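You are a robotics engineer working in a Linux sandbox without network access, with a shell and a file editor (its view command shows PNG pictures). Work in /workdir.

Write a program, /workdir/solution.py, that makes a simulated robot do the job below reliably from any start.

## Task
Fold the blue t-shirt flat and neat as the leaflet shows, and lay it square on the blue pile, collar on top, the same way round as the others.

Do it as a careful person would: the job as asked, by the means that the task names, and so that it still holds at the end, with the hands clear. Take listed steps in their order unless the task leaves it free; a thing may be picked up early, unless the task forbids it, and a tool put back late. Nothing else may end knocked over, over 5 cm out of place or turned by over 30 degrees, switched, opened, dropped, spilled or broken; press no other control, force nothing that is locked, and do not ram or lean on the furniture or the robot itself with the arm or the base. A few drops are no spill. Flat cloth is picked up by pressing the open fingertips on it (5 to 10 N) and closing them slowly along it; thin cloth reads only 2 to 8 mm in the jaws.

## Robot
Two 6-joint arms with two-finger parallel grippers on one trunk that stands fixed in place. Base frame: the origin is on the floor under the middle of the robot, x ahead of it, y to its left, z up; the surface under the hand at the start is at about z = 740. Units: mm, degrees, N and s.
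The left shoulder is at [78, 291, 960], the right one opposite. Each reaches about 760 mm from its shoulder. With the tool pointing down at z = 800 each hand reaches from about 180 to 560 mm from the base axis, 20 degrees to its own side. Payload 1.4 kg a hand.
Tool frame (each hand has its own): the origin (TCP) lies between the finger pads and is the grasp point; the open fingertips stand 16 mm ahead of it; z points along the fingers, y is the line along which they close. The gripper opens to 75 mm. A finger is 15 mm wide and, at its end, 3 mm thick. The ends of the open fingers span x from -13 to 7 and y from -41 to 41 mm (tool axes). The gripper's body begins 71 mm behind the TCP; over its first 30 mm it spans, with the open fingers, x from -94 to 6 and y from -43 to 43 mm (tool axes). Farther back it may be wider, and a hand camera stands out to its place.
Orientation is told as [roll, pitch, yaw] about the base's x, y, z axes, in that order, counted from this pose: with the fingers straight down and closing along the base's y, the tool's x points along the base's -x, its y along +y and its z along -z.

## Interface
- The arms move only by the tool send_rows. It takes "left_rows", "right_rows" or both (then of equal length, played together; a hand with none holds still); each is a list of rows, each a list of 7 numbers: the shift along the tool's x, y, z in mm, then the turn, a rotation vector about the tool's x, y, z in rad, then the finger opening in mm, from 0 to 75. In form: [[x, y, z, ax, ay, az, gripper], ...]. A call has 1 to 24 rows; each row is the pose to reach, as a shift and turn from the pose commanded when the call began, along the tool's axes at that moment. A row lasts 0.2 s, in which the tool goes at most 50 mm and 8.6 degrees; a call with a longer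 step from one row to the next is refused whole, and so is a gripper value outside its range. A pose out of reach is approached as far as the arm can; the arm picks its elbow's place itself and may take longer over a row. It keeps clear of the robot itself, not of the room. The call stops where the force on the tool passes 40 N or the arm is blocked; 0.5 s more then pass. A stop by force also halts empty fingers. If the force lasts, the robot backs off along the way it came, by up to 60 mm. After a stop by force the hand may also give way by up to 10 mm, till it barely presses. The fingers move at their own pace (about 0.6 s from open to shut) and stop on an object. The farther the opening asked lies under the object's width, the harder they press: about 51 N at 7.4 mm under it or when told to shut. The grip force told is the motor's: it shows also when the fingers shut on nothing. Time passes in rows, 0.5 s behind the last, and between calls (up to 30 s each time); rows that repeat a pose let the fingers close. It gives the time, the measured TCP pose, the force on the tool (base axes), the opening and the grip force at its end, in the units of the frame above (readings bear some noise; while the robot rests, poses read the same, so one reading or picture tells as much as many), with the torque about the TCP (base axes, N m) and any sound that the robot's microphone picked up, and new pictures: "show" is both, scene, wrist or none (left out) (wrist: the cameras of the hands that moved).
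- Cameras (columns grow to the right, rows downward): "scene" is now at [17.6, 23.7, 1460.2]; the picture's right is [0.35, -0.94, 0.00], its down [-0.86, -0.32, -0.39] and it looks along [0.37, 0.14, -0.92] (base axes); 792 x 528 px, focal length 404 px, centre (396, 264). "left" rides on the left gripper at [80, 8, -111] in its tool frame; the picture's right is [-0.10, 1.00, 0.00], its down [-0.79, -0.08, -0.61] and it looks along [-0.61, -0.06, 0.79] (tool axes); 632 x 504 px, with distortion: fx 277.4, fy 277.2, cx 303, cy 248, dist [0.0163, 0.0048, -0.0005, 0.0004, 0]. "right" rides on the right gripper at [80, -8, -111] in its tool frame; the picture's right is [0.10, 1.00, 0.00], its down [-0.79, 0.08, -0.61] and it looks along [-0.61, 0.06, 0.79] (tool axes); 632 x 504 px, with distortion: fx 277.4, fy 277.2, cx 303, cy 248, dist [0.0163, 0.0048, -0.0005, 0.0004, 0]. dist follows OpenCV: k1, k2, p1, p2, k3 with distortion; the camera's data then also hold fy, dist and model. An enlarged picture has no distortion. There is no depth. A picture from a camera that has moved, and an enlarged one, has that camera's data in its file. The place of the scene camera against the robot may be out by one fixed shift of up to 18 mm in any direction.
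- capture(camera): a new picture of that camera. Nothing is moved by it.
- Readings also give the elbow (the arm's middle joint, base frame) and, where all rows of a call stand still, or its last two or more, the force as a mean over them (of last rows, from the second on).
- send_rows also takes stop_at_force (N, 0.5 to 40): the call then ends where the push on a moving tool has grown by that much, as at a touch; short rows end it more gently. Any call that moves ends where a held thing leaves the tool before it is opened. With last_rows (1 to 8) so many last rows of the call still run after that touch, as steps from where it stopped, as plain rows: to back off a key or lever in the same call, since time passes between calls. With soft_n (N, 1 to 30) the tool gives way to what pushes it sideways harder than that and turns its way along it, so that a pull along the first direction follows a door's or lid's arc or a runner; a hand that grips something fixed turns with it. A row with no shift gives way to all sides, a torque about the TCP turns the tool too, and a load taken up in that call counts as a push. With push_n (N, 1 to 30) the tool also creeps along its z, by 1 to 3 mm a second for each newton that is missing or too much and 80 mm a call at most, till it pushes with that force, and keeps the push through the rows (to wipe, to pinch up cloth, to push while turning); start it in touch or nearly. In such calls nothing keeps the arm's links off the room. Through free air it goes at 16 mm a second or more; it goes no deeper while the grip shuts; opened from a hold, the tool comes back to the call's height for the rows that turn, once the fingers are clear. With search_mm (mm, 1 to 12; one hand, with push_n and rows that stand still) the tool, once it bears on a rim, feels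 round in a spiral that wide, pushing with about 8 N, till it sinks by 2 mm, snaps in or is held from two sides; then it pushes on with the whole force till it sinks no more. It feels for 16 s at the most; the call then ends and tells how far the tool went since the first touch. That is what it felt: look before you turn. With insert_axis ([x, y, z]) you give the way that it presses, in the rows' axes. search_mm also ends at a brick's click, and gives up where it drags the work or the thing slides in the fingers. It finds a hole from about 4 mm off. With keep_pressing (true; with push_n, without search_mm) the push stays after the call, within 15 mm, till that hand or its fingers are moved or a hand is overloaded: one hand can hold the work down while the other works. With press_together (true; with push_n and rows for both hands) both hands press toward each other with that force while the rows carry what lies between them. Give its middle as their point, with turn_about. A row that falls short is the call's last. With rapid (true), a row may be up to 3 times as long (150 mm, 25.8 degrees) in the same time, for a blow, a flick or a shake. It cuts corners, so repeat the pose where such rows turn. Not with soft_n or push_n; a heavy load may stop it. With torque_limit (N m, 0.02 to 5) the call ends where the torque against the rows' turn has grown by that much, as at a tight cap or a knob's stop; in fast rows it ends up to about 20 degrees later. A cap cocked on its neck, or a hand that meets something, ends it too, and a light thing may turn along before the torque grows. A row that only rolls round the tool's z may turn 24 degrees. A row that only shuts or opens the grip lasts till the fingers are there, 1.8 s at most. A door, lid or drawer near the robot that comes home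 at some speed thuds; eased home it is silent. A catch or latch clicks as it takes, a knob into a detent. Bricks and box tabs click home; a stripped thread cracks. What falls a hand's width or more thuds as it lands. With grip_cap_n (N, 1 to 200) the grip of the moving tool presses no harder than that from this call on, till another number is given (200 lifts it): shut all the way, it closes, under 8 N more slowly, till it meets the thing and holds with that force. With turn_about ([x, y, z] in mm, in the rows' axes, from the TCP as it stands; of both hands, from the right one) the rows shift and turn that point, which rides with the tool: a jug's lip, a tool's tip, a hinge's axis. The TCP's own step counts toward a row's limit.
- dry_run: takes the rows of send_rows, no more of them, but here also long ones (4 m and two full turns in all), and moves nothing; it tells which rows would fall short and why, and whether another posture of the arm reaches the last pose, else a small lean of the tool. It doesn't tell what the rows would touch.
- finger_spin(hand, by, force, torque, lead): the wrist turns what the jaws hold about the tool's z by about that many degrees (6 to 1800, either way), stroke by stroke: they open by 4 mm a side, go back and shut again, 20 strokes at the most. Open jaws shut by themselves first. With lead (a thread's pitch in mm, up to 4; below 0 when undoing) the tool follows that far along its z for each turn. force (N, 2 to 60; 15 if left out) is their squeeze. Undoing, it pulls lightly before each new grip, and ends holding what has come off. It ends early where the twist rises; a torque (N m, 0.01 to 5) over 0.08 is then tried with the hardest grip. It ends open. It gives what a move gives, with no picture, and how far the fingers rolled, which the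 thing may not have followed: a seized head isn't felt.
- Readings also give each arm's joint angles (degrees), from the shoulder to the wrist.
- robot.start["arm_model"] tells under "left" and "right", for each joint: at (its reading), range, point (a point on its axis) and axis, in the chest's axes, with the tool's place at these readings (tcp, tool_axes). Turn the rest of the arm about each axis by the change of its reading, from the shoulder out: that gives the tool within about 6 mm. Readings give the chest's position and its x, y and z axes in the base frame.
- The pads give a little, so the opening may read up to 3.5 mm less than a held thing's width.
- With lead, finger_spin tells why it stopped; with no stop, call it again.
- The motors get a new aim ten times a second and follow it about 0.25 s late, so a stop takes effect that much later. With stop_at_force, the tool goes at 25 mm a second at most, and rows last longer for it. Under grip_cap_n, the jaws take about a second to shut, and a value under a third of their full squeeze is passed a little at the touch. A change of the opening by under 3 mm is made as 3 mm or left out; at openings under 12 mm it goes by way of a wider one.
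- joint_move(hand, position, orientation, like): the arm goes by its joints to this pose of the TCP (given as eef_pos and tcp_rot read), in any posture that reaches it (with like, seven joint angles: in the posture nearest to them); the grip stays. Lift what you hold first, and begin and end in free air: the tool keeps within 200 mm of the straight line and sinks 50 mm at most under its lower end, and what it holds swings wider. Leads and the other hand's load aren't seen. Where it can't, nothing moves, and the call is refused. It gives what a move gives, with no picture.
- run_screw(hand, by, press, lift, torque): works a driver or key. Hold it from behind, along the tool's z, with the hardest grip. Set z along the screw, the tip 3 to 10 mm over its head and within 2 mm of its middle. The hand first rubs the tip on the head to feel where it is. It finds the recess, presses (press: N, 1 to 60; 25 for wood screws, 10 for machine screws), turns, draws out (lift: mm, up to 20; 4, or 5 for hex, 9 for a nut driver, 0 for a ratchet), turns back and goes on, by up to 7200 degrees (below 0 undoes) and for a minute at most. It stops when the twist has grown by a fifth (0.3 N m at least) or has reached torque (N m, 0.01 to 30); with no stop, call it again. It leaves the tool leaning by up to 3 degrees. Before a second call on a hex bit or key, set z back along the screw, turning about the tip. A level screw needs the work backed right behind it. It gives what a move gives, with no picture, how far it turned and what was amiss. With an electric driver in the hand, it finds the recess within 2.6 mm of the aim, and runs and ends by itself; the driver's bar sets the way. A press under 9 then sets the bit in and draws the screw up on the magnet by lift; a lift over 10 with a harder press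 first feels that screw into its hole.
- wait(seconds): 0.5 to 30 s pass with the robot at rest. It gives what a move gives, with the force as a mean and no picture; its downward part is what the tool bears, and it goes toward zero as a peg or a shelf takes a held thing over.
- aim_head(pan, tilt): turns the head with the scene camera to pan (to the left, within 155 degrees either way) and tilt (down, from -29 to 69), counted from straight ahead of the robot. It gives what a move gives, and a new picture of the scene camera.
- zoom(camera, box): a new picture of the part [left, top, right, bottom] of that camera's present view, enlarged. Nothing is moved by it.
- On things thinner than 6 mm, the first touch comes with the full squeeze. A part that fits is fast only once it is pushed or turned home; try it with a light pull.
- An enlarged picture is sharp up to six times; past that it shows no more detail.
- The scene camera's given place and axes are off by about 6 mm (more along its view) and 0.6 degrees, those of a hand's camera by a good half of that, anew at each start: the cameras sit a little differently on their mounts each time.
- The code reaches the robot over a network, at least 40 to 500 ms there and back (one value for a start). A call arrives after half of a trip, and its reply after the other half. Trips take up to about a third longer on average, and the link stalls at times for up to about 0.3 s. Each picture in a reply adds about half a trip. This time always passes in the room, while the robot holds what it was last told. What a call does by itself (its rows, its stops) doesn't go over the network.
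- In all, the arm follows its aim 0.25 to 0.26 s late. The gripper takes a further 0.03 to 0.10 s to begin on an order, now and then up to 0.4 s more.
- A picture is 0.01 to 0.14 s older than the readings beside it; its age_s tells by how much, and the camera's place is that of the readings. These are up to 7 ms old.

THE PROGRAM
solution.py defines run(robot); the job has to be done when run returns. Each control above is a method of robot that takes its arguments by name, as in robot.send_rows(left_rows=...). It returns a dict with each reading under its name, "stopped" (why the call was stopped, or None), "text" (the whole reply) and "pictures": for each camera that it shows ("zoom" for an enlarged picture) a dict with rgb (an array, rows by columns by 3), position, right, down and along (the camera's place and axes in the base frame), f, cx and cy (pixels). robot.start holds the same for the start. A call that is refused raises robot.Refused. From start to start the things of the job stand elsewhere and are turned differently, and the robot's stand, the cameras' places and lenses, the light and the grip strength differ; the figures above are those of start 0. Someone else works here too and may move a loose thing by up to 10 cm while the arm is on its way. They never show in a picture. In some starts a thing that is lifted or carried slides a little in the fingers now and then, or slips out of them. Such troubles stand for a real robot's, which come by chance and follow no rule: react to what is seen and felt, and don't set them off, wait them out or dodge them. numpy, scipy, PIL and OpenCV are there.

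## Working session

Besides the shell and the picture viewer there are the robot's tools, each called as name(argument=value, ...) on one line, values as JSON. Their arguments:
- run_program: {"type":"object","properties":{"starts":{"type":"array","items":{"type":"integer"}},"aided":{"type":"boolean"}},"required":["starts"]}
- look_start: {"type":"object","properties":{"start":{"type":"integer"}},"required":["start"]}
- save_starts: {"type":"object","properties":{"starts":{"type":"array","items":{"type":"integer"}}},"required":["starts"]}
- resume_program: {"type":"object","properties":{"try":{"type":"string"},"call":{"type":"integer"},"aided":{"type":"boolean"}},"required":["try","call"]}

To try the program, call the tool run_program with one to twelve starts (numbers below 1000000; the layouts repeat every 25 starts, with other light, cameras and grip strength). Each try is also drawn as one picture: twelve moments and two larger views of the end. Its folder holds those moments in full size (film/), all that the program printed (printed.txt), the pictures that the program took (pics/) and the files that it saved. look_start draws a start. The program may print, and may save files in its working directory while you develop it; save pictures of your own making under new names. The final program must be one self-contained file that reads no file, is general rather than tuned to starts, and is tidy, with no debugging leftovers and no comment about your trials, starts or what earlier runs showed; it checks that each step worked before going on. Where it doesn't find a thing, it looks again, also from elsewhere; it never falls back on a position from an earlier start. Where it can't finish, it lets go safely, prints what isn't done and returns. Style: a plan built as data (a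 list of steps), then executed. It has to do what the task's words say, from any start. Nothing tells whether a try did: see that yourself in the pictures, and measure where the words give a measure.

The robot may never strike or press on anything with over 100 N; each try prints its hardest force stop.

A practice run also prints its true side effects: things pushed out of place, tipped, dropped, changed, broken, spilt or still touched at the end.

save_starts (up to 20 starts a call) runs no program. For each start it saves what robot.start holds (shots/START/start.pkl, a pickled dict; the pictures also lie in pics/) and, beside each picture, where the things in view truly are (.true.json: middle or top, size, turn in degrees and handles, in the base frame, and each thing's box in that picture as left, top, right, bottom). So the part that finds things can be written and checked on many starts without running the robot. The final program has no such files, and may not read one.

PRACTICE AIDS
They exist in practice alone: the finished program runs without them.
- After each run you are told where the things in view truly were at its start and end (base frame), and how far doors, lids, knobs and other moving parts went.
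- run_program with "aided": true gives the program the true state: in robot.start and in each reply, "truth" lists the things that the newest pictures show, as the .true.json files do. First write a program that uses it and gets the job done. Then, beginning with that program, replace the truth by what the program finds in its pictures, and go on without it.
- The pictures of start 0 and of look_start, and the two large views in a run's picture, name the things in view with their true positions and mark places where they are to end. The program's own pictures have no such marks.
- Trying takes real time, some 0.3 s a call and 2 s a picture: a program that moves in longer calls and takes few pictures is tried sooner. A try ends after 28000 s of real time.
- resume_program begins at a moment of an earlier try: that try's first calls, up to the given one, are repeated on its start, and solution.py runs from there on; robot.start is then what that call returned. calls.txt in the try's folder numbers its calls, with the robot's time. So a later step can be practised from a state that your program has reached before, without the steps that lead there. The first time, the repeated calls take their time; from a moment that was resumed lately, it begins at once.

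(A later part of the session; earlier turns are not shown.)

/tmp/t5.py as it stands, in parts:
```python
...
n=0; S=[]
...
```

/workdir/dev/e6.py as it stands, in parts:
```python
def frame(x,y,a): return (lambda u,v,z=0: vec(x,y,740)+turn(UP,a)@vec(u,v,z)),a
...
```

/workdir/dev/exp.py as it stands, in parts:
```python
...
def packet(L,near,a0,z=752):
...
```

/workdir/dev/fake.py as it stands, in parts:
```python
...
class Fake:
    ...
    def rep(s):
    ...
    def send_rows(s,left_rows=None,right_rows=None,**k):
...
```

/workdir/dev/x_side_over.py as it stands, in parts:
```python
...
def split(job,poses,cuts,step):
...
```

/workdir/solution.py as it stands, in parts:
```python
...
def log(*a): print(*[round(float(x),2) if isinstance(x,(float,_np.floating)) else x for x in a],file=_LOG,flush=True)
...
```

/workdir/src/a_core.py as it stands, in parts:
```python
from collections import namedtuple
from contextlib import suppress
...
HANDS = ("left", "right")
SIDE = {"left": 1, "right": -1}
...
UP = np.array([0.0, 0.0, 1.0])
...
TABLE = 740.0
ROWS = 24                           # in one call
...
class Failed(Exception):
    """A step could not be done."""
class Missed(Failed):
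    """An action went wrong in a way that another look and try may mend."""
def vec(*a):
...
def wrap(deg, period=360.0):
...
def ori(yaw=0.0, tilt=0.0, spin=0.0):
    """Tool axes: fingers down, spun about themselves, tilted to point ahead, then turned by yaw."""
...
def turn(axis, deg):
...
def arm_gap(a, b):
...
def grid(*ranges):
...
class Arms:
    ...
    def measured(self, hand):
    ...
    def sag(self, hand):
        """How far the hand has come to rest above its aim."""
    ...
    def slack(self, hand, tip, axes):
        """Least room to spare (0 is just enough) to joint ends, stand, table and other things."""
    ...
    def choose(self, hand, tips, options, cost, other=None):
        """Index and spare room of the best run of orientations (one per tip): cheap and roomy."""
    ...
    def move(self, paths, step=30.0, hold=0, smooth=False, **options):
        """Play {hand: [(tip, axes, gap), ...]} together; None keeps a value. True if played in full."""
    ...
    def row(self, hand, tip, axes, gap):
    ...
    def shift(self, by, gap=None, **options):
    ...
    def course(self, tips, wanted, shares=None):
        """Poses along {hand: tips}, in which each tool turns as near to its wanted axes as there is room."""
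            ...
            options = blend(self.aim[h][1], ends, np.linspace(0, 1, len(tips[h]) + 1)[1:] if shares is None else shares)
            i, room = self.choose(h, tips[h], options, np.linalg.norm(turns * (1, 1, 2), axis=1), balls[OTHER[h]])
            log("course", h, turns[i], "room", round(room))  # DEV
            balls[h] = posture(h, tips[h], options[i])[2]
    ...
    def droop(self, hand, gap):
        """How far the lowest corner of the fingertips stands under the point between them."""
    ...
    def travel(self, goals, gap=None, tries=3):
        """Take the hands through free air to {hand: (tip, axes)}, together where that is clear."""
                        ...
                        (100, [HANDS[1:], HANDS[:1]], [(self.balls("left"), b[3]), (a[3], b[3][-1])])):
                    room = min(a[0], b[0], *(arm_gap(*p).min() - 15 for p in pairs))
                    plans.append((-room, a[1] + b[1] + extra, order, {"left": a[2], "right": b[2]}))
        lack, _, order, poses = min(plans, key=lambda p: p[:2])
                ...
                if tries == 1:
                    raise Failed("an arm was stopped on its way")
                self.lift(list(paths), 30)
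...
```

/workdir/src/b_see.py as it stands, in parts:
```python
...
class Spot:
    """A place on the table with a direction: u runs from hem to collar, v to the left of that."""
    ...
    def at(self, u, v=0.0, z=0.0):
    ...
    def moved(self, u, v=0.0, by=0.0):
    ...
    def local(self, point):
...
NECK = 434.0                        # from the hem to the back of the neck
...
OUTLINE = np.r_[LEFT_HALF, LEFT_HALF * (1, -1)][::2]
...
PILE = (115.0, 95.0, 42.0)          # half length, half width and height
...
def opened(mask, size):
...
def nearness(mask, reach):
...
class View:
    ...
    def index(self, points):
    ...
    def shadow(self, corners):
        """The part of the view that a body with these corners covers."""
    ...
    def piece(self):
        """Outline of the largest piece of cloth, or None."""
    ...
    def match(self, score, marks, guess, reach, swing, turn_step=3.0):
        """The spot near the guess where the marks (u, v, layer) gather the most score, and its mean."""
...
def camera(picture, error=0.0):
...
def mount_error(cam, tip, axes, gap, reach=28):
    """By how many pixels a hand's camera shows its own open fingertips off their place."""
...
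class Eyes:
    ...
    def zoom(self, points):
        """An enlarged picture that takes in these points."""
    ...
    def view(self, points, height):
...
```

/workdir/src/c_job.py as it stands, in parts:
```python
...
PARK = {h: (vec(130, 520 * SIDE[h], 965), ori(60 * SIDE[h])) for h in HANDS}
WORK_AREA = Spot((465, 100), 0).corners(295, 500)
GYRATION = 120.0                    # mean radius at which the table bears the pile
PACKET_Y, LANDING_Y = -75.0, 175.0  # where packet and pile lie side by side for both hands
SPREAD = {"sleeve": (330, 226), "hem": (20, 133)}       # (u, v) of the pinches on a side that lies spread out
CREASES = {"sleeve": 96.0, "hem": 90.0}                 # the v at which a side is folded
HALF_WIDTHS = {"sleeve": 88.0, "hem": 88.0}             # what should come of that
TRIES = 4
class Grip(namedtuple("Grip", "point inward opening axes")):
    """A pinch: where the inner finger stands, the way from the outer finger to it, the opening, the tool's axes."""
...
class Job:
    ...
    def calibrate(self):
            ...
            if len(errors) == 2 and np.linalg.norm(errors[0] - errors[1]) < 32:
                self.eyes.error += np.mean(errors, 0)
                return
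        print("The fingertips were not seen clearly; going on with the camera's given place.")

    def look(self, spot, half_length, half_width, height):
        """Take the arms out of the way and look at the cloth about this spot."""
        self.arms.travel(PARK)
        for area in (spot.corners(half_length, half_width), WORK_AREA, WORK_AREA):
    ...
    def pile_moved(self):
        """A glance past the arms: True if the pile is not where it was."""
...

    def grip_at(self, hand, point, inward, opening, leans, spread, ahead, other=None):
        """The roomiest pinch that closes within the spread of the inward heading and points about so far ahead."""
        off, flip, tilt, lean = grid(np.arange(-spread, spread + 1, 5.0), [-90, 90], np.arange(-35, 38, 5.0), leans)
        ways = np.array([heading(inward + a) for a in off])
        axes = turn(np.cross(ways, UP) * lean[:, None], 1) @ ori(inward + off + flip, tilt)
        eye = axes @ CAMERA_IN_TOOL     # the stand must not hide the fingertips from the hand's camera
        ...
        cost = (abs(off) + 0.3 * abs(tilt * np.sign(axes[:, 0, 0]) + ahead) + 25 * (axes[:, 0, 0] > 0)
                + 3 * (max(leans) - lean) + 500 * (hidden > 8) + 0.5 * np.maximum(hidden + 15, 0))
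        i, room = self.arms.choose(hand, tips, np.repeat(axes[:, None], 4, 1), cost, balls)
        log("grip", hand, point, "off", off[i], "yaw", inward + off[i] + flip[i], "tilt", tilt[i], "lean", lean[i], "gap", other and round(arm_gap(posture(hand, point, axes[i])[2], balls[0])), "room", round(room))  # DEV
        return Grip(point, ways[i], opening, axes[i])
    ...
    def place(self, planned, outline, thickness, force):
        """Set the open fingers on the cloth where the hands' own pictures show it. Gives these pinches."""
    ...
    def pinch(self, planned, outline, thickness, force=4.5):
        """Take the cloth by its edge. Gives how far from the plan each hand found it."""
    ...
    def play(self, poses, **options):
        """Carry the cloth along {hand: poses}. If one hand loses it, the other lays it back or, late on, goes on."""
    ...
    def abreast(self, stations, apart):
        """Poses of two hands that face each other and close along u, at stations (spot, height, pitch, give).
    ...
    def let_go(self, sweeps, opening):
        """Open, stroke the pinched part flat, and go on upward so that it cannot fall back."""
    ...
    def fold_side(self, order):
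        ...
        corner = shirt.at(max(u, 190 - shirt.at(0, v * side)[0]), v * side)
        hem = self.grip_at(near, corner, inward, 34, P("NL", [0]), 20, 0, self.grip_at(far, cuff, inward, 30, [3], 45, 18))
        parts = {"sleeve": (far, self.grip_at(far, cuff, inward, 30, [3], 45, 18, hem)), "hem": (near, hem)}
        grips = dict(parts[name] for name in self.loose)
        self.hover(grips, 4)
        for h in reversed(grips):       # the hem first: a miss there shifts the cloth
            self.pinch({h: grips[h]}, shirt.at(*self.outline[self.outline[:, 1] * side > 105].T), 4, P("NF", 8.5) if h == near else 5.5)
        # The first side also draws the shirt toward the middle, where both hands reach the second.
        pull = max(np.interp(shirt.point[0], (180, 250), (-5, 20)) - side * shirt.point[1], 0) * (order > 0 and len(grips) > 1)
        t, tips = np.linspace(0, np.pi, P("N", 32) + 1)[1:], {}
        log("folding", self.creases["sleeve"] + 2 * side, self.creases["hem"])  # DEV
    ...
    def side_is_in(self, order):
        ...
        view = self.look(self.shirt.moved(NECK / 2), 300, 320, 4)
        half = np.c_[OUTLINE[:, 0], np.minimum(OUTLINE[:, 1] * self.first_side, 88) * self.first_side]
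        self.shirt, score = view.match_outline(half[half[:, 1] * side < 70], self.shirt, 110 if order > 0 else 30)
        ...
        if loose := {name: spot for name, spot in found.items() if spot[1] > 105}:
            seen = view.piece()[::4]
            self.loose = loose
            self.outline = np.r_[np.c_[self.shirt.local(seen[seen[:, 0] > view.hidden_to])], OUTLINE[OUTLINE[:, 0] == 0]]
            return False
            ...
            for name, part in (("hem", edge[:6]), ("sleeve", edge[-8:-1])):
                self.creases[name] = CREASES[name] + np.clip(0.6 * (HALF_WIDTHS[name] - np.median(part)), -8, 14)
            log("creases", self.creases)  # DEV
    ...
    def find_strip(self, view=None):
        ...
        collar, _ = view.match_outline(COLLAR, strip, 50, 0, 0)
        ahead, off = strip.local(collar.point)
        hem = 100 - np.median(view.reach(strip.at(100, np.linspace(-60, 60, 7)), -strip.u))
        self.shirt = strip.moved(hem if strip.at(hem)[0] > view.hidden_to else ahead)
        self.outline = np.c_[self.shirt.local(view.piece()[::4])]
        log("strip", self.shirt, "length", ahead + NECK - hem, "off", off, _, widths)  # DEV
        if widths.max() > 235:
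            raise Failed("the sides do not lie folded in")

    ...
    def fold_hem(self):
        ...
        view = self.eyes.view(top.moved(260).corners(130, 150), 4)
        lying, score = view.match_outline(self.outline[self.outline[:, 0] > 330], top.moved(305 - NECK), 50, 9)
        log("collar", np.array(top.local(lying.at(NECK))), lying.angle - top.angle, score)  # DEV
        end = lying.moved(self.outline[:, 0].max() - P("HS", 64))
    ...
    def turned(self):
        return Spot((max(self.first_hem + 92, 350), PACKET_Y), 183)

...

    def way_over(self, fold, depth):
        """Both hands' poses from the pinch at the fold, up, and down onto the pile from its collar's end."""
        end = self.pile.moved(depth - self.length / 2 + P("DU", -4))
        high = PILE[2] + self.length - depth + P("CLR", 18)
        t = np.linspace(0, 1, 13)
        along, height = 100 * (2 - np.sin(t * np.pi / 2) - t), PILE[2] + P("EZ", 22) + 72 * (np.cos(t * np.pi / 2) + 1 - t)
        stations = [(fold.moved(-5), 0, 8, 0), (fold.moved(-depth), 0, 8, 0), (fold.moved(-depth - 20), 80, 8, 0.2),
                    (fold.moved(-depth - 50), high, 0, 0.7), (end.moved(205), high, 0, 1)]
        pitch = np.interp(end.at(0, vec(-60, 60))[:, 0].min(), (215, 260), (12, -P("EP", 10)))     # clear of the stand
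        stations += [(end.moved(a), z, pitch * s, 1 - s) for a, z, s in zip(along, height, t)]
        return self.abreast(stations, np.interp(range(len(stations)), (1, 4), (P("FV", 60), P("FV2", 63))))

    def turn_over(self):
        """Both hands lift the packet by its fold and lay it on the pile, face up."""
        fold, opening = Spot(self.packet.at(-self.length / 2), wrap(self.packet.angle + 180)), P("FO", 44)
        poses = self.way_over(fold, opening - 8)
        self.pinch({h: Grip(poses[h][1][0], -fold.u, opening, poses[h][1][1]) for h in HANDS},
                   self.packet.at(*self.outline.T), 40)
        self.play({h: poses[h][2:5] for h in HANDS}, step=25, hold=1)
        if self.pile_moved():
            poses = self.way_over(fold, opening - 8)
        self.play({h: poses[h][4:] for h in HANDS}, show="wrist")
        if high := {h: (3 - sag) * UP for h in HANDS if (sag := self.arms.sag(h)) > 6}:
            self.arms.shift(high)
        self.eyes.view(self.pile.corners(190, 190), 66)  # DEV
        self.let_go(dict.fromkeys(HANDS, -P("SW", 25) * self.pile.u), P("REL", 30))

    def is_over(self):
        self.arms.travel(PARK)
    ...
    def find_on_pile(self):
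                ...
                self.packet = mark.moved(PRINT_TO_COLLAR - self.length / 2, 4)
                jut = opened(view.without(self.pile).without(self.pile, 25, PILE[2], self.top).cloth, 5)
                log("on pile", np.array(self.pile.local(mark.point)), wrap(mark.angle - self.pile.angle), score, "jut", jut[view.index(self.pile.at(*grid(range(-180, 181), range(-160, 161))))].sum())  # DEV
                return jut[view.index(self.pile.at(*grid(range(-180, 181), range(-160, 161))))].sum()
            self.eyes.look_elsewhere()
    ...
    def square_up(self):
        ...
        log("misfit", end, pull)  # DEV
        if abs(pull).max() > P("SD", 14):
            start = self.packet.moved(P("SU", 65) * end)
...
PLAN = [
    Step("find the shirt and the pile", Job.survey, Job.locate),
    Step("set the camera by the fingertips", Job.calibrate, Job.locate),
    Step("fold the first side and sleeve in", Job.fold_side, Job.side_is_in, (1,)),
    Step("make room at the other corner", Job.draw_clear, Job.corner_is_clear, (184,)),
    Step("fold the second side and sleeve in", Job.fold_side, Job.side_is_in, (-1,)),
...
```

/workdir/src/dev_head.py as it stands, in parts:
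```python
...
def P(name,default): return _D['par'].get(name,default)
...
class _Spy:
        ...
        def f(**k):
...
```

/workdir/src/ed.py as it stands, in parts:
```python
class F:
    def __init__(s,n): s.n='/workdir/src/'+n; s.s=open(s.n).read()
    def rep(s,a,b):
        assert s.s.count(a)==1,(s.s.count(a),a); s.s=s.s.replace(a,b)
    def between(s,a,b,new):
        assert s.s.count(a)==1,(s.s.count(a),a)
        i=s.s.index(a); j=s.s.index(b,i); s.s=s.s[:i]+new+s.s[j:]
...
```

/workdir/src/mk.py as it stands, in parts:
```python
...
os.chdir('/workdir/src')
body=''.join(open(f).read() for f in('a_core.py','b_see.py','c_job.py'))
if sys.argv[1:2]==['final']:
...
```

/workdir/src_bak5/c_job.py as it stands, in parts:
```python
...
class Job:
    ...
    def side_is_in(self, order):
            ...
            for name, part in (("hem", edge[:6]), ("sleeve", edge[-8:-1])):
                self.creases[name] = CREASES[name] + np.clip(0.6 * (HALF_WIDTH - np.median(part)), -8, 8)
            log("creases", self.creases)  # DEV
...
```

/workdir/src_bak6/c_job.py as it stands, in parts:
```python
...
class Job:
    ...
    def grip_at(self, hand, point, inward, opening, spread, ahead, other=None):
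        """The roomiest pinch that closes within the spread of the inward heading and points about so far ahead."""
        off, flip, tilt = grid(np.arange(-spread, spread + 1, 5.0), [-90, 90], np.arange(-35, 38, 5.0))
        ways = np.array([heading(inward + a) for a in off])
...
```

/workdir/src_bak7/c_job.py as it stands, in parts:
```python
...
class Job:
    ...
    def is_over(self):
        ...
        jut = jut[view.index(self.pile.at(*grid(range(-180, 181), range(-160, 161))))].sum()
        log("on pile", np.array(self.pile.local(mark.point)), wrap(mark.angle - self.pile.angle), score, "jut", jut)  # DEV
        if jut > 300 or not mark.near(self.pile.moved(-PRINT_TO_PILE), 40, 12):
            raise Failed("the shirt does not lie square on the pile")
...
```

```bash
cd /workdir; cp -r src src_bak8; cd src; cat > /tmp/e.py <<'EOF'
import sys,re; sys.path.insert(0,'/workdir/src')
from ed import F
with F('a_core.py') as f:
    f.rep('''                    room = min(a[0], b[0], *(arm_gap(*p).min() - 15 for p in pairs))
                    plans.append((-room, a[1] + b[1] + extra, order, {"left": a[2], "right": b[2]}))''',
'''                    apart = min(arm_gap(*p).min() for p in pairs)
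                    plans.append((-min(a[0], b[0], apart - 15), a[1] + b[1] + extra + 8 * max(45 - apart, 0),
                                  order, {"left": a[2], "right": b[2]}))''')
    f.rep('raise Failed("an arm was stopped on its way")','raise Missed("an arm was stopped on its way")')
    f.rep('from collections import namedtuple','''"""Fold the blue t-shirt as the leaflet shows and lay it square on the blue pile.

The shirt lies face down. Its sides and sleeves are folded in, then its hem to its collar, and the
packet is turned over onto the pile. That takes both hands, and the pile stands beyond the reach of
the right one, so the pile is slid nearer for it and then back. PLAN, at the end, lists the steps.

Lengths are in mm, angles in degrees and forces in N, all in the robot's base frame.
"""
from collections import namedtuple''')
with F('c_job.py') as f:
    f.rep('''CREASES = {"sleeve": 96.0, "hem": 90.0}                 # the v at which a side is folded
HALF_WIDTHS = {"sleeve": 88.0, "hem": 88.0}             # what should come of that''','''CREASES = {"sleeve": 99.0, "hem": 93.0}                 # the v at which a side is folded
HALF_WIDTH = 91.0                   # what should come of that
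ASKEW = 14.0                        # how far off its place on the pile an end of the packet may lie''')
    f.rep('HALF_WIDTHS[name] - np','HALF_WIDTH - np')
    f.rep('np.minimum(OUTLINE[:, 1] * self.first_side, 88)','np.minimum(OUTLINE[:, 1] * self.first_side, HALF_WIDTH)')
    f.s=f.s.replace('P("SD", 14)','ASKEW')
    f.rep('''                self.eyes.error += np.mean(errors, 0)
                return
        print("The fingertips were not seen clearly; going on with the camera's given place.")
''','''                self.eyes.error += np.mean(errors, 0)
                break
        else:
            print("The fingertips were not seen clearly; going on with the camera's given place.")
        self.arms.travel(PARK)
        self.picture = self.eyes.zoom(WORK_AREA)
''')
    f.between('    def way_over(self','    def is_over','''    def way_over(self, fold, depth):
        """Both hands' poses: over the fold, on it, pinching it, then up, and down onto the pile from its collar's end."""
        end = self.pile.moved(depth - self.length / 2 - 4)
        high = PILE[2] + self.length - depth + 18
        t = np.linspace(0, 1, 13)
        along, height = 100 * (2 - np.sin(t * np.pi / 2) - t), PILE[2] + 22 + 72 * (np.cos(t * np.pi / 2) + 1 - t)
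        stations = [(fold.moved(-14), 90, 8, 0), (fold.moved(-5), 0, 8, 0), (fold.moved(-depth), 0, 8, 0),
                    (fold.moved(-depth - 20), 80, 8, 0.2), (fold.moved(-depth - 50), high, 0, 0.7), (end.moved(205), high, 0, 1)]
        pitch = np.interp(end.at(0, vec(-60, 60))[:, 0].min(), (215, 260), (12, -10))     # clear of the stand
        stations += [(end.moved(a), z, pitch * s, 1 - s) for a, z, s in zip(along, height, t)]
        return self.abreast(stations, np.interp(range(len(stations)), (2, 5), (60, 63)))

    def turn_over(self):
        """Both hands lift the packet by its fold and lay it on the pile, face up."""
        fold, opening = Spot(self.packet.at(-self.length / 2), wrap(self.packet.angle + 180)), 44
        poses = self.way_over(fold, opening - 8)
        self.pinch({h: Grip(poses[h][2][0], -fold.u, opening, poses[h][2][1]) for h in HANDS},
                   self.packet.at(*self.outline.T), 40)
        self.play({h: poses[h][3:6] for h in HANDS}, step=25, hold=1)
        if self.pile_moved():
            poses = self.way_over(fold, opening - 8)
        self.play({h: poses[h][5:] for h in HANDS})
        if high := {h: (3 - sag) * UP for h in HANDS if (sag := self.arms.sag(h)) > 6}:
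            self.arms.shift(high)
        self.let_go(dict.fromkeys(HANDS, -25 * self.pile.u), 30)

''')
    # a single lean for the side pinches
    f.rep('def grip_at(self, hand, point, inward, opening, leans, spread, ahead, other=None):','def grip_at(self, hand, point, inward, opening, lean, spread, ahead, other=None):')
    f.rep('off, flip, tilt, lean = grid(np.arange(-spread, spread + 1, 5.0), [-90, 90], np.arange(-35, 38, 5.0), leans)','off, flip, tilt = grid(np.arange(-spread, spread + 1, 5.0), [-90, 90], np.arange(-35, 38, 5.0))')
    f.rep('turn(np.cross(ways, UP) * lean[:, None], 1)','turn(np.cross(ways, UP), lean)')
    f.rep('+ 3 * (max(leans) - lean) + 500','+ 500')
    f.rep('"lean", lean[i], "gap"','"lean", lean, "gap"')
    f.rep('''        hem = self.grip_at(near, corner, inward, 34, P("NL", [0]), 20, 0, self.grip_at(far, cuff, inward, 30, [3], 45, 18))
        parts = {"sleeve": (far, self.grip_at(far, cuff, inward, 30, [3], 45, 18, hem)), "hem": (near, hem)}''','''        hem = self.grip_at(near, corner, inward, 34, 0, 20, 0, self.grip_at(far, cuff, inward, 30, 3, 45, 18))
        parts = {"sleeve": (far, self.grip_at(far, cuff, inward, 30, 3, 45, 18, hem)), "hem": (near, hem)}''')
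    f.rep('''        ahead, off = strip.local(collar.point)
''','')
    f.rep('''strip.moved(hem if strip.at(hem)[0] > view.hidden_to else ahead)''','''strip.moved(hem if strip.at(hem)[0] > view.hidden_to else strip.local(collar.point)[0])''')
    f.rep('''"length", ahead + NECK - hem, "off", off, _, widths)''','''"length", strip.local(collar.point)[0] + NECK - hem, "off", strip.local(collar.point)[1], _, widths)''')
    f.rep('''        if widths.max() > 235:
            raise Failed("the sides''','''        if widths.max() > 235 or self.outline[:, 0].max() < 380:
            raise Failed("the sides''')
    f.rep('''                jut = opened(view.without(self.pile).without(self.pile, 25, PILE[2], self.top).cloth, 5)
''','''                beyond = opened(view.without(self.pile).without(self.pile, 25, PILE[2], self.top).cloth, 5)
                jut = beyond[view.index(self.pile.at(*grid(range(-180, 181), range(-160, 161))))].sum()
''')
    f.rep('''"jut", jut[view.index(self.pile.at(*grid(range(-180, 181), range(-160, 161))))].sum())  # DEV
                return jut[view.index(self.pile.at(*grid(range(-180, 181), range(-160, 161))))].sum()''','''"jut", jut)  # DEV
                return jut''')
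    f.rep('P("N", 32) + 1','33')
    f.s=re.sub(r'P\("\w+", (\[[^\]]*\]|[-\d.]+)\)',r'\1',f.s)
EOF
python3 /tmp/e.py; grep -n 'P("' *.py | grep -E "^(a_|b_|c_)"; python3 mk.py; python3 tr.py 058_start254 9 | head -14; python3 fake.py
```

```text
abreast [25. 40.] 20 room -2
l [180.3 528.2 964.1] [61.  6. 98. 75. -2. 14.] margin 13 slack 29
l [234.7 525.4 961. ] [52. 11. 93. 75. -4. 18.] margin 13 slack 30
l [290.6 510.4 955.8] [43. 16. 87. 75. -6. 22.] margin 13 slack 30
l [345.2 482.7 948.5] [34. 22. 82. 75. -9. 26.] margin 13 slack 31
l [395.8 442.4 939.2] [ 25.  27.  76.  74. -11.  30.] margin 14 slack 32
l [439.4 390.1 928.1] [ 16.  32.  71.  74. -13.  34.] margin 14 slack 33
l [473.2 327.3 915.2] [  7.  37.  65.  74. -15.  38.] margin 14 slack 34
l [494.9 256.  900.7] [ -3.  43.  60.  74. -17.  42.] margin 14 slack 34
l [502.5 178.8 884.8] [-12.  48.  54.  73. -19.  46.] margin 15 slack 35
l [494.6  98.7 867.6] [-21.  53.  49.  73. -21.  50.] margin 15 slack 36
l [470.5  19.  849.2] [-30.  59.  43.  73. -23.  54.] margin 11 slack 25
l [430.3 -56.7 830. ] [-39.  64.  38.  73. -26.  58.] margin 7 slack 13
r [ 165.8 -518.9  953.1] [-64.   3. 104.  73.   3. -15.] margin 15 slack 37
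0 t 297 cpu 2 {} {'2course': -1.0, '4course': -2.0}
1 t 345 cpu 3 {} {'2course': -1.0, '4course': -3.0}
2 t 374 cpu 3 {} {'2course': -9.0, '4course': -1.0}
3 t 353 cpu 3 {} {'2course': -1.0, '4course': -3.0}
4 t 316 cpu 5 {} {'4course': -2.0}
5 t 313 cpu 5 {} {'2course': -2.0, '4course': -2.0}
6 t 335 cpu 5 {} {'2course': -8.0, '4course': -1.0}
7 t 339 cpu 5 {('left plate', 50): -4.2} {'2grip': -1.0, '2course': -11.0, '4course': -1.0}
8 t 336 cpu 4 {} {'9abreast': -2.0}
9 t 371 cpu 5 {} {'2course': -8.0, '4course': -1.0}
10 t 324 cpu 5 {('left joint', 160): -1.0} {'2course': -1.0, '4course': -2.0, '5drag': -14.11}
11 t 309 cpu 4 {} {'2course': -1.0, '4course': -3.0}
12 t 331 cpu 4 {} {'9abreast': -2.0}
13 t 334 cpu 5 {} {'2course': -9.0, '4course': -1.0}
14 t 292 cpu 4 {} {'9abreast': -2.0}
15 t 314 cpu 4 {} {'4course': -2.0}
16 t 329 cpu 5 {} {'2course': -1.0, '4course': -3.0}
17 t 290 cpu 4 {('right joint', 130): -2.9} {}
18 t 356 cpu 5 {} {'4course': -3.0}
19 t 380 cpu 5 {} {'2course': -7.0, '4course': -1.0}
20 t 333 cpu 4 {} {'4course': -1.0}
21 t 309 cpu 4 {} {'2course': -1.0, '4course': -3.0}
22 t 351 cpu 4 {} {'4course': -2.0}
23 t 334 cpu 5 {} {'2course': -9.0, '4course': -1.0}
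24 t 355 cpu 5 {} {'2course': -1.0, '4course': -2.0}
```

```bash
cd /workdir/src; cat > /tmp/t2.py <<'EOF'
import sys; sys.path.insert(0,'/workdir/src')
from tr import *
import glob
for d in sorted(glob.glob('/workdir/runs/058_*')+glob.glob('/workdir/runs/051_*')):
    if '251' in d or '228' in d: continue
    job,G=load(d.split('/')[-1],9); Spot=G['Spot']; print(d[-3:],job.packet,job.pile,end=' ')
    fold=Spot(job.packet.at(-job.length/2),G['wrap'](job.packet.angle+180)); P=job.way_over(fold,36); B={}
    for h in P:
        tips=np.array([p[0] for p in P[h]]); ax=np.array([p[1] for p in P[h]]); s,B[h]=job.arms.slack(h,tips,ax); m=G['posture'](h,tips,ax)[1]
        print('   ',h[0],'slack',round(s.min()),'at',s.argmin(),'joint',round(3*(m[s.argmin()]-3)),end='')
    g=G['arm_gap'](B['left'],B['right']); print('  gap',round(g.min()),g.argmin())
EOF
python3 /tmp/t2.py | paste - - | cut -c1-220
```

```text
226 Spot((348.1,-73.9),196.4) Spot((368.9,183.8),5.6) abreast [15. 35.] 30 room 13	    l slack 22 at 1 joint 79    r slack 13 at 1 joint 67  gap 29 0
227 Spot((348.9,-90.5),188.2) Spot((301.5,176.0),-2.7) abreast [15. 35.] 10 room 13	    l slack 22 at 2 joint 79    r slack 13 at 1 joint 93  gap 29 0
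230 Spot((347.1,-91.1),182.7) Spot((397.9,176.2),-4.7) abreast [15. 35.] 30 room 13	    l slack 15 at 0 joint 15    r slack 13 at 1 joint 107  gap 29 0
233 Spot((375.5,-58.5),180.4) Spot((545.8,153.2),-13.7) abreast [20. 35.] 50 room 10	    l slack 10 at 1 joint 26    r slack 13 at 1 joint 90  gap 39 0
234 Spot((336.7,-77.3),184.6) Spot((456.5,181.9),-2.2) abreast [15. 35.] 40 room 13	    l slack 22 at 1 joint 64    r slack 13 at 1 joint 106  gap 29 0
235 Spot((338.0,-86.9),177.3) Spot((366.2,182.3),-0.7) abreast [20. 30.] 30 room 10	    l slack 10 at 1 joint 42    r slack 26 at 1 joint 118  gap 28 0
238 Spot((348.7,-57.0),171.2) Spot((351.1,178.3),1.6) abreast [20. 35.] 20 room 8	    l slack 8 at 0 joint 8    r slack 13 at 1 joint 122  gap 39 0
240 Spot((364.8,-96.1),199.8) Spot((477.8,176.8),-5.2) abreast [15. 35.] 50 room 12	    l slack 22 at 1 joint 71    r slack 12 at 0 joint 12  gap 29 0
242 Spot((348.3,-77.5),184.5) Spot((381.4,181.9),-0.5) abreast [15. 35.] 30 room 13	    l slack 22 at 1 joint 51    r slack 13 at 1 joint 101  gap 29 1
244 Spot((334.1,-83.1),174.9) Spot((305.2,181.0),1.6) abreast [20. 35.] 10 room 12	    l slack 12 at 2 joint 75    r slack 13 at 1 joint 125  gap 39 1
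249 Spot((334.6,-43.8),180.0) Spot((434.0,182.1),-4.9) abreast [15. 35.] 40 room 13	    l slack 22 at 1 joint 74    r slack 13 at 1 joint 115  gap 29 0
250 Spot((342.3,-60.2),186.6) Spot((499.1,177.4),-12.7) abreast [15. 35.] 50 room 13	    l slack 22 at 1 joint 70    r slack 13 at 1 joint 95  gap 29 0
252 Spot((343.5,-97.4),187.0) Spot((305.8,178.7),-2.5) abreast [15. 35.] 10 room 13	    l slack 22 at 2 joint 74    r slack 13 at 1 joint 93  gap 29 0
253 Spot((352.8,-73.6),198.9) Spot((356.4,175.1),4.8) abreast [15. 35.] 30 room 13	    l slack 22 at 1 joint 87    r slack 13 at 1 joint 69  gap 29 0
254 Spot((327.2,-99.2),169.9) Spot((417.8,171.6),-5.1) abreast [25. 40.] 20 room -2	    l slack -2 at 1 joint 26    r slack -1 at 5 joint -1  gap 57 0
255 Spot((340.0,-86.9),180.7) Spot((392.8,176.2),-2.4) abreast [15. 35.] 30 room 13	    l slack 14 at 0 joint 14    r slack 13 at 1 joint 111  gap 29 0
256 Spot((334.3,-70.2),170.8) Spot((402.4,180.6),-1.3) abreast [20. 35.] 30 room 8	    l slack 8 at 0 joint 8    r slack 13 at 1 joint 129  gap 39 0
257 Spot((344.6,-63.4),187.0) Spot((364.8,177.3),5.1) abreast [15. 35.] 30 room 13	    l slack 22 at 1 joint 67    r slack 13 at 1 joint 93  gap 29 0
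258 Spot((376.9,-54.6),191.8) Spot((539.0,152.8),-14.1) abreast [15. 35.] 50 room 12	    l slack 12 at 1 joint 53    r slack 13 at 1 joint 56  gap 29 1
259 Spot((341.4,-89.4),181.7) Spot((453.9,179.7),-5.1) abreast [15. 35.] 40 room 13	    l slack 13 at 0 joint 13    r slack 13 at 1 joint 109  gap 29 0
261 Spot((333.1,-60.8),169.7) Spot((373.4,182.0),2.0) abreast [20. 30.] 30 room 10	    l slack 10 at 1 joint 32    r slack 22 at 5 joint 22  gap 28 1
262 Spot((372.3,-74.8),173.3) Spot((498.8,180.1),-8.8) abreast [25. 40.] 40 room -13	    l slack -13 at 0 joint -13    r slack -1 at 1 joint 109  gap 57 0
```

```bash
cd /workdir/src; cat > /tmp/e.py <<'EOF'
import sys,re; sys.path.insert(0,'/workdir/src')
from ed import F
with F('c_job.py') as f:
    f.rep('PACKET_Y, LANDING_Y = -75.0, 175.0','PACKET_Y, LANDING_Y = -68.0, 175.0')
    f.rep('PACKET_Y), 183)','PACKET_Y), 185)')
EOF
python3 /tmp/e.py; python3 mk.py final /tmp/final.py; python3 -m pyflakes /tmp/final.py 2>&1 | head; wc /tmp/final.py; awk 'length>130' /tmp/final.py | wc -l; awk 'length>120' /tmp/final.py | wc -l; sed -n '/^# -* the job/,/def grip_at/p' /tmp/final.py | head -75; grep -nE "DEV|log\(|_D\b|trace|truth" /tmp/final.py
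```

```text
python3.13: No module named pyflakes
 1233  8456 66639 /tmp/final.py
2
21
# ---------------------------------------------------------------- the job

PARK = {h: (vec(130, 520 * SIDE[h], 965), ori(60 * SIDE[h])) for h in HANDS}
WORK_AREA = Spot((465, 100), 0).corners(295, 500)
GYRATION = 120.0                    # mean radius at which the table bears the pile
PACKET_Y, LANDING_Y = -68.0, 175.0  # where packet and pile lie side by side for both hands
SPREAD = {"sleeve": (330, 226), "hem": (20, 133)}       # (u, v) of the pinches on a side that lies spread out
CREASES = {"sleeve": 99.0, "hem": 93.0}                 # the v at which a side is folded
HALF_WIDTH = 91.0                   # what should come of that
ASKEW = 14.0                        # how far off its place on the pile an end of the packet may lie
TRIES = 4


class Grip(namedtuple("Grip", "point inward opening axes")):
    """A pinch: where the inner finger stands, the way from the outer finger to it, the opening, the tool's axes."""

    def middle(self, height):
        return self.point - self.inward * self.opening / 2 + height * UP

    def lookout(self, height):
        """Over the pinch, but so far ahead that the hand's camera sees past the robot's stand."""
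        short = PLATE[1][0] + 22 - (self.middle(0) + self.axes @ CAMERA_IN_TOOL)[0]
        return self.middle(height) + (np.clip(short, 0, 30), 0, 0)

    def leaning(self, by):
        """The same with the outer finger lower, so that it bears on the cloth and gathers it."""
        return self._replace(axes=turn(np.cross(self.inward, UP), by) @ self.axes)


def glide(start, goal):
    """Spots along the steady bend that leads from the start to the goal."""
    by = wrap(goal.angle - start.angle)
    chord = goal.point - start.point
    share = np.linspace(0, 1, int(np.linalg.norm(chord) / 15) + 2)
    length = share * np.sinc(share * by / 360) / np.sinc(by / 360)
    return [Spot(start.point + turn(UP, (s - 1) * by / 2) @ chord * k, start.angle + s * by) for s, k in zip(share, length)]


def push_line(start, goal):
    """For pushing the pile along that bend: the heading into the side to push on, the push's skew, and its place."""
    by = wrap(goal.angle - start.angle)
    u, v = start.moved(0, 0, by / 2).local(goal.point)
    side = 90 * round(np.degrees(np.arctan2(v, u)) / 90)
    skew = np.arctan2(v, u) - np.radians(side)
    lever = GYRATION**2 * np.radians(by) / max(np.hypot(u, v), 1)
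    return side, np.degrees(skew), -(lever + PILE[side // 90 % 2] * np.sin(np.clip(skew, -0.2, 0.2)))


class Job:
    def __init__(self, robot):
        self.arms = Arms(robot)
        self.eyes = Eyes(robot, self.arms)
        self.picture = None                         # of the whole work area
        self.shirt = None                           # at the hem's middle
        self.first_hem = self.first_side = None     # the hem's x as found, and the side that is folded first
        self.loose = SPREAD                         # what is still to fold in on the present side
        self.creases = dict(CREASES)                # the v at which it is folded
        self.outline = OUTLINE                      # (u, v) round the shirt, later round the packet
        self.packet = self.length = None            # at its middle
        self.pile = self.home = None                # at its middle: now, and where it belongs
        self.top, self.print_to_pile = PILE[2], (PRINT_TO_PILE, 0, 0)
        self.attempt = 0                            # at the present step

    # ------------------------------------------------------------ finding things

    def survey(self):
        self.arms.travel(PARK)
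        self.eyes.look_elsewhere()
        self.picture = self.eyes.zoom(WORK_AREA)

    def locate(self):
        cam = self.eyes.corrected(self.picture)
        mark, score = View(cam, self.top).find_print()
        if score < 0.5:
            return False
470:        level, across = np.log(self.rgb[..., 2].astype(np.float32) + 10), np.arange(-70.0, 71, 2)
```

```bash
cd /workdir/src; awk 'length>120 {print FILENAME": "FNR": "$0}' /tmp/final.py; cat > chk.py <<'EOF'
import sys,dis,builtins,ast,types
src=open(sys.argv[1]).read(); code=compile(src,'s','exec'); G={}; exec(code,G); used=set()
def walk(c):
    st,ld=set(),set()
    for i in dis.get_instructions(c):
        if i.opname in('LOAD_GLOBAL','LOAD_NAME'):
            used.add(i.argval)
            if i.opname=='LOAD_GLOBAL' and i.argval not in G and not hasattr(builtins,i.argval): print('undefined',c.co_name,i.argval)
    for k in c.co_consts:
        if isinstance(k,types.CodeType): walk(k)
walk(code); print('unused globals',[g for g in G if g not in used and not g.startswith('__')])
T=ast.parse(src); attrs={n.attr for n in ast.walk(T) if isinstance(n,ast.Attribute) and isinstance(n.ctx,ast.Load)}
for f in ast.walk(T):
    if isinstance(f,ast.ClassDef): print(f.name,'unused methods',[m.name for m in f.body if isinstance(m,ast.FunctionDef) and m.name not in attrs and not m.name.startswith('__')])
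    if isinstance(f,ast.FunctionDef):
        s={n.id for n in ast.walk(f) if isinstance(n,ast.Name) and isinstance(n.ctx,ast.Store)}|{a.arg for a in f.args.args}; l={n.id for n in ast.walk(f) if isinstance(n,ast.Name) and isinstance(n.ctx,ast.Load)}
        if s-l-{'_','self'}: print('unused locals',f.name,s-l-{'_','self'})
EOF
python3 chk.py /tmp/final.py
```

```text
/tmp/final.py: 214:         self.last = self.robot.send_rows(**{h + "_rows": [self.row(h, *p) for p in poses[h][:ROWS]] for h in paths}, **options)
/tmp/final.py: 289:             length = np.r_[0, np.cumsum(np.linalg.norm(np.diff(knots, axis=0) * vec(2, 1, 1, .6, .6, .4), axis=1) + 1e-6)]
/tmp/final.py: 445:         cv2.fillConvexPoly(self.cloth, self.shadow(pile.corners(PILE[0] + margin, PILE[1] + margin, high - low) + low * UP), 0)
/tmp/final.py: 497:         return self.match(nearness(edge, 9)[None], np.c_[outline, np.zeros(len(outline))], guess, reach, swing, turn_step)
/tmp/final.py: 557:         self.mounts = {h: mount_error(camera(robot.start["pictures"][h]), *arms.measured(h), arms.gap[h]) for h in HANDS}
/tmp/final.py: 630:     return [Spot(start.point + turn(UP, (s - 1) * by / 2) @ chord * k, start.angle + s * by) for s, k in zip(share, length)]
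/tmp/final.py: 678:         self.arms.obstacles["leaflet"] = (self.shirt.at(NECK - 20, 395) + frame @ vec(50, 0, 150), frame, vec(50, 300, 160))
/tmp/final.py: 785:         arms.move({h: [(g.middle(z + arms.droop(h, g.opening)), g.axes, g.opening) for z in heights] for h, g in grips.items()})
/tmp/final.py: 791:         ways = {h: g.inward * g.opening / 2 + (arms.droop(h, 0) - arms.droop(h, g.opening)) * UP for h, g in grips.items()}
/tmp/final.py: 793:         if not arms.move({h: [(ends[h] - ways[h] * (1 - s), None, g.opening * (1 - s)) for s in shares] for h, g in grips.items()}):
/tmp/final.py: 799:         arms.move({h: [(g.lookout(thickness + 16 + arms.droop(h, 75)), g.axes, 75)] * 2 for h, g in planned.items()}, show="wrist")
/tmp/final.py: 851:             axes = {h: np.stack([turn(spot.v, pitch - give * lean) @ ori(np.clip(spot.angle, -14, 20) - 90 * SIDE[h], tilts)
/tmp/final.py: 866:         arms.move({h: [(tips[h], None, opening)] * 2 + [(tips[h] + by, None, None), (tips[h] + 1.7 * by + 16 * UP, None, None)]
/tmp/final.py: 884:             arms.move(arms.course({h: np.linspace(arms.aim[h][0], (*arms.aim[h][0][:2], TABLE + 80), 6)[1:] for h in holding},
/tmp/final.py: 906:             self.pinch({h: grips[h]}, shirt.at(*self.outline[self.outline[:, 1] * side > 105].T), 4, 8.5 if h == near else 5.5)
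/tmp/final.py: 908:         pull = max(np.interp(shirt.point[0], (180, 250), (-5, 20)) - side * shirt.point[1], 0) * (order > 0 and len(grips) > 1)
/tmp/final.py: 936:             self.outline = np.r_[np.c_[self.shirt.local(seen[seen[:, 0] > view.hidden_to])], OUTLINE[OUTLINE[:, 0] == 0]]
/tmp/final.py: 1097:             return np.linalg.norm([side + 90, skew / 4, offset / 45, (x - 410) / 50, max(355 - x, 0) / 30, (spot.angle + 3) / 12])
/tmp/final.py: 1108:         """Both hands' poses: over the fold, on it, pinching it, then up, and down onto the pile from its collar's end."""
/tmp/final.py: 1114:                     (fold.moved(-depth - 20), 80, 8, 0.2), (fold.moved(-depth - 50), high, 0, 0.7), (end.moved(205), high, 0, 1)]
/tmp/final.py: 1159:         """The packet's end that lies farther off (1 for the collar, -1 for the fold), and the pull (u, v) that it needs."""
unused globals ['run']
Failed unused methods []
Missed unused methods []
Arms unused methods []
Spot unused methods []
View unused methods []
Eyes unused methods []
Grip unused methods []
Job unused methods []
unused locals course {'room'}
unused locals grip_at {'room'}
unused locals fold_hem {'score'}
```

```bash
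cd /workdir/src; cat > /tmp/e.py <<'EOF'
import sys,re; sys.path.insert(0,'/workdir/src')
from ed import F
with F('a_core.py') as f:
    f.rep('''        self.last = self.robot.send_rows(**{h + "_rows": [self.row(h, *p) for p in poses[h][:ROWS]] for h in paths}, **options)''',
'''        rows = {h + "_rows": [self.row(h, *p) for p in poses[h][:ROWS]] for h in paths}
        self.last = self.robot.send_rows(**rows, **options)''')
    f.rep('''            length = np.r_[0, np.cumsum(np.linalg.norm(np.diff(knots, axis=0) * vec(2, 1, 1, .6, .6, .4), axis=1) + 1e-6)]''',
'''            legs = np.linalg.norm(np.diff(knots, axis=0) * vec(2, 1, 1, 0.6, 0.6, 0.4), axis=1)
            length = np.r_[0, np.cumsum(legs + 1e-6)]''')
    f.rep('i, room = self.choose(h, tips[h], options,','i, _ = self.choose(h, tips[h], options,')
    f.rep('log("course", h, turns[i], "room", round(room))','log("course", h, turns[i], "room", round(_))')
with F('b_see.py') as f:
    f.rep('''        cv2.fillConvexPoly(self.cloth, self.shadow(pile.corners(PILE[0] + margin, PILE[1] + margin, high - low) + low * UP), 0)''',
'''        """This view, with no cloth where the pile stands between these heights."""
        corners = pile.corners(PILE[0] + margin, PILE[1] + margin, high - low) + low * UP
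        cv2.fillConvexPoly(self.cloth, self.shadow(corners), 0)''')
    f.rep('''        return self.match(nearness(edge, 9)[None], np.c_[outline, np.zeros(len(outline))], guess, reach, swing, turn_step)''',
'''        marks = np.c_[outline, np.zeros(len(outline))]
        return self.match(nearness(edge, 9)[None], marks, guess, reach, swing, turn_step)''')
    f.rep('''        self.mounts = {h: mount_error(camera(robot.start["pictures"][h]), *arms.measured(h), arms.gap[h]) for h in HANDS}''',
'''        pictures = robot.start["pictures"]
        self.mounts = {h: mount_error(camera(pictures[h]), *arms.measured(h), arms.gap[h]) for h in HANDS}''')
with F('c_job.py') as f:
    f.rep('''    return [Spot(start.point + turn(UP, (s - 1) * by / 2) @ chord * k, start.angle + s * by) for s, k in zip(share, length)]''',
'''    return [Spot(start.point + turn(UP, (s - 1) * by / 2) @ chord * k, start.angle + s * by)
            for s, k in zip(share, length)]''')
    f.rep('''        self.arms.obstacles["leaflet"] = (self.shirt.at(NECK - 20, 395) + frame @ vec(50, 0, 150), frame, vec(50, 300, 160))''',
'''        middle = self.shirt.at(NECK - 20, 395) + frame @ vec(50, 0, 150)
        self.arms.obstacles["leaflet"] = (middle, frame, vec(50, 300, 160))''')
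    f.rep('''for z in heights] for h, g in grips.items()})''','''for z in heights]
                   for h, g in grips.items()})''')
    f.rep('''- arms.droop(h, g.opening)) * UP for h, g in grips.items()}''','''- arms.droop(h, g.opening)) * UP
                for h, g in grips.items()}''')
    f.rep('''for s in shares] for h, g in grips.items()}):''','''for s in shares]
                          for h, g in grips.items()}):''')
    f.rep('''g.axes, 75)] * 2 for h, g in planned.items()}, show="wrist")''','''g.axes, 75)] * 2
                   for h, g in planned.items()}, show="wrist")''')
    f.rep('''            axes = {h: np.stack([turn(spot.v, pitch - give * lean) @ ori(np.clip(spot.angle, -14, 20) - 90 * SIDE[h], tilts)
''','''            axes = {h: np.stack([turn(spot.v, pitch - give * lean)
                                 @ ori(np.clip(spot.angle, -14, 20) - 90 * SIDE[h], tilts)
''')
    f.rep('''        arms.move({h: [(tips[h], None, opening)] * 2 + [(tips[h] + by, None, None), (tips[h] + 1.7 * by + 16 * UP, None, None)]
''','''        arms.move({h: [(tips[h] + shift, None, opening) for shift in (0, 0, by, 1.7 * by + 16 * UP)]
''')
    f.rep('''            arms.move(arms.course({h: np.linspace(arms.aim[h][0], (*arms.aim[h][0][:2], TABLE + 80), 6)[1:] for h in holding},
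                                  {h: arms.aim[h][1] for h in holding}))''','''            tips = {h: np.linspace(arms.aim[h][0], (*arms.aim[h][0][:2], TABLE + 80), 6)[1:] for h in holding}
            arms.move(arms.course(tips, {h: arms.aim[h][1] for h in holding}))''')
    f.rep('''        for h in reversed(grips):       # the hem first: a miss there shifts the cloth
            self.pinch({h: grips[h]}, shirt.at(*self.outline[self.outline[:, 1] * side > 105].T), 4, 8.5 if h == near else 5.5)''',
'''        edge = shirt.at(*self.outline[self.outline[:, 1] * side > 105].T)
        for h in reversed(grips):       # the hem first: a miss there shifts the cloth
            self.pinch({h: grips[h]}, edge, 4, 8.5 if h == near else 5.5)''')
    f.rep('''        pull = max(np.interp(shirt.point[0], (180, 250), (-5, 20)) - side * shirt.point[1], 0) * (order > 0 and len(grips) > 1)''',
'''        middle = np.interp(shirt.point[0], (180, 250), (-5, 20))
        pull = max(middle - side * shirt.point[1], 0) if order > 0 and len(grips) > 1 else 0''')
    f.rep('''            seen = view.piece()[::4]
            self.loose = loose
            self.outline = np.r_[np.c_[self.shirt.local(seen[seen[:, 0] > view.hidden_to])], OUTLINE[OUTLINE[:, 0] == 0]]''',
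'''            seen = view.piece()[::4]
            seen = np.c_[self.shirt.local(seen[seen[:, 0] > view.hidden_to])]
            self.loose, self.outline = loose, np.r_[seen, OUTLINE[OUTLINE[:, 0] == 0]]''')
    f.rep('''(x - 410) / 50, max(355 - x, 0) / 30, (spot.angle + 3) / 12])''','''(spot.angle + 3) / 12,
                                   (x - 410) / 50, max(355 - x, 0) / 30])''')
    f.rep('''"""Both hands' poses: over the fold, on it, pinching it, then up, and down onto the pile from its collar's end."""''','''"""Both hands' poses: over the fold, on it, pinching it, up, and down onto the pile from its collar's end."""''')
    f.rep('''(fold.moved(-depth - 50), high, 0, 0.7), (end.moved(205), high, 0, 1)]''','''(fold.moved(-depth - 50), high, 0, 0.7),
                    (end.moved(205), high, 0, 1)]''')
    f.rep('''"""The packet's end that lies farther off (1 for the collar, -1 for the fold), and the pull (u, v) that it needs."""''','''"""The packet's end that lies farther off (1: the collar, -1: the fold), and the pull (u, v) it needs."""''')
    f.rep('''        i, room = self.arms.choose(hand, tips, np.repeat(axes[:, None], 4, 1), cost, balls)''','''        i, _ = self.arms.choose(hand, tips, np.repeat(axes[:, None], 4, 1), cost, balls)''')
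    f.rep('''balls[0])), "room", round(room))''','''balls[0])), "room", round(_))''')
    f.rep('lying, score = view.match_outline','lying, _ = view.match_outline')
    f.rep('lying.angle - top.angle, score)','lying.angle - top.angle, _)')
EOF
python3 /tmp/e.py; python3 mk.py; python3 fake.py 1 4 8 12 14 17 19 22; python3 mk.py final; python3 chk.py ../solution.py | grep -v "\[\]"; awk 'length>120' ../solution.py; sed -n '/def fold_side/,/def side_is_in/p;/^def run/,$p' ../solution.py; cp ../solution.py ../final_v1.py
```

```text
1 t 345 cpu 4 {} {'2course': -1.0, '4course': -3.0}
4 t 316 cpu 4 {} {'4course': -2.0}
8 t 335 cpu 4 {} {'9abreast': -1.0}
12 t 329 cpu 4 {} {}
14 t 291 cpu 4 {} {}
17 t 290 cpu 4 {('right joint', 130): -2.9} {}
19 t 380 cpu 5 {} {'2course': -7.0, '4course': -1.0}
22 t 351 cpu 5 {} {'4course': -2.0}
unused globals ['run']
    def fold_side(self, order):
        """One hand takes the sleeve and the other the side by the hem; both lay them over the back."""
        side, shirt = self.first_side * order, self.shirt
        far, near = HANDS[::side]
        inward, outward = shirt.angle - 90 * side, shirt.v * side
        spots = {**SPREAD, **self.loose}
        (u, v), cuff = spots["hem"], shirt.at(*spots["sleeve"] * vec(1, side))
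        corner = shirt.at(max(u, 190 - shirt.at(0, v * side)[0]), v * side)
        hem = self.grip_at(near, corner, inward, 34, 0, 20, 0, self.grip_at(far, cuff, inward, 30, 3, 45, 18))
        parts = {"sleeve": (far, self.grip_at(far, cuff, inward, 30, 3, 45, 18, hem)), "hem": (near, hem)}
        grips = dict(parts[name] for name in self.loose)
        self.hover(grips, 4)
        edge = shirt.at(*self.outline[self.outline[:, 1] * side > 105].T)
        for h in reversed(grips):       # the hem first: a miss there shifts the cloth
            self.pinch({h: grips[h]}, edge, 4, 8.5 if h == near else 5.5)
        # The first side also draws the shirt toward the middle, where both hands reach the second.
        middle = np.interp(shirt.point[0], (180, 250), (-5, 20))
        pull = max(middle - side * shirt.point[1], 0) if order > 0 and len(grips) > 1 else 0
        t, tips = np.linspace(0, np.pi, 33)[1:], {}
        arcs = {far: (2 * (spots["sleeve"][1] - self.creases["sleeve"] - 2 * side), 118, 55 if side > 0 else 15),
                near: (2 * (v - self.creases["hem"]), 46, 10)}
        for h in grips:
            way, arch, clear = arcs[h]
            height = np.maximum(arch * np.sin(t) + 3 + 12 * t / np.pi, clear * (t < 1.5) * (pull > 8))
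            start = self.arms.measured(h)[0] * (1, 1, 0) + (self.arms.ground[h] + self.arms.droop(h, 0)) * UP
            tips[h] = start + np.outer(pull + way / 2 * (np.cos(t) - 1), outward) + np.outer(height, UP)
        if pull > 8:
            self.carry({h: np.linspace(self.arms.measured(h)[0] + 8 * UP, tips[h][0], 6) for h in tips}, step=12)
        self.shirt = shirt.moved(0, side * (pull + 8))
        self.lay(tips, {h: -outward * (25 if h == far else 20) for h in tips}, 24)

    def side_is_in(self, order):
def run(robot):
    job, undone = Job(robot), []
    for step in PLAN:
        if undone and not (step.always and job.home):
            undone += [] if step.always else [step.name]
            continue
        try:
            job.perform(step)
        except (Failed, robot.Refused) as trouble:
            print(f"Could not {step.name}: {trouble}.")
            undone.append(step.name)
            with suppress(Failed, robot.Refused):
                job.withdraw()
    print("Not done: " + "; ".join(undone) if undone else "The shirt is folded and lies on the pile.")
```

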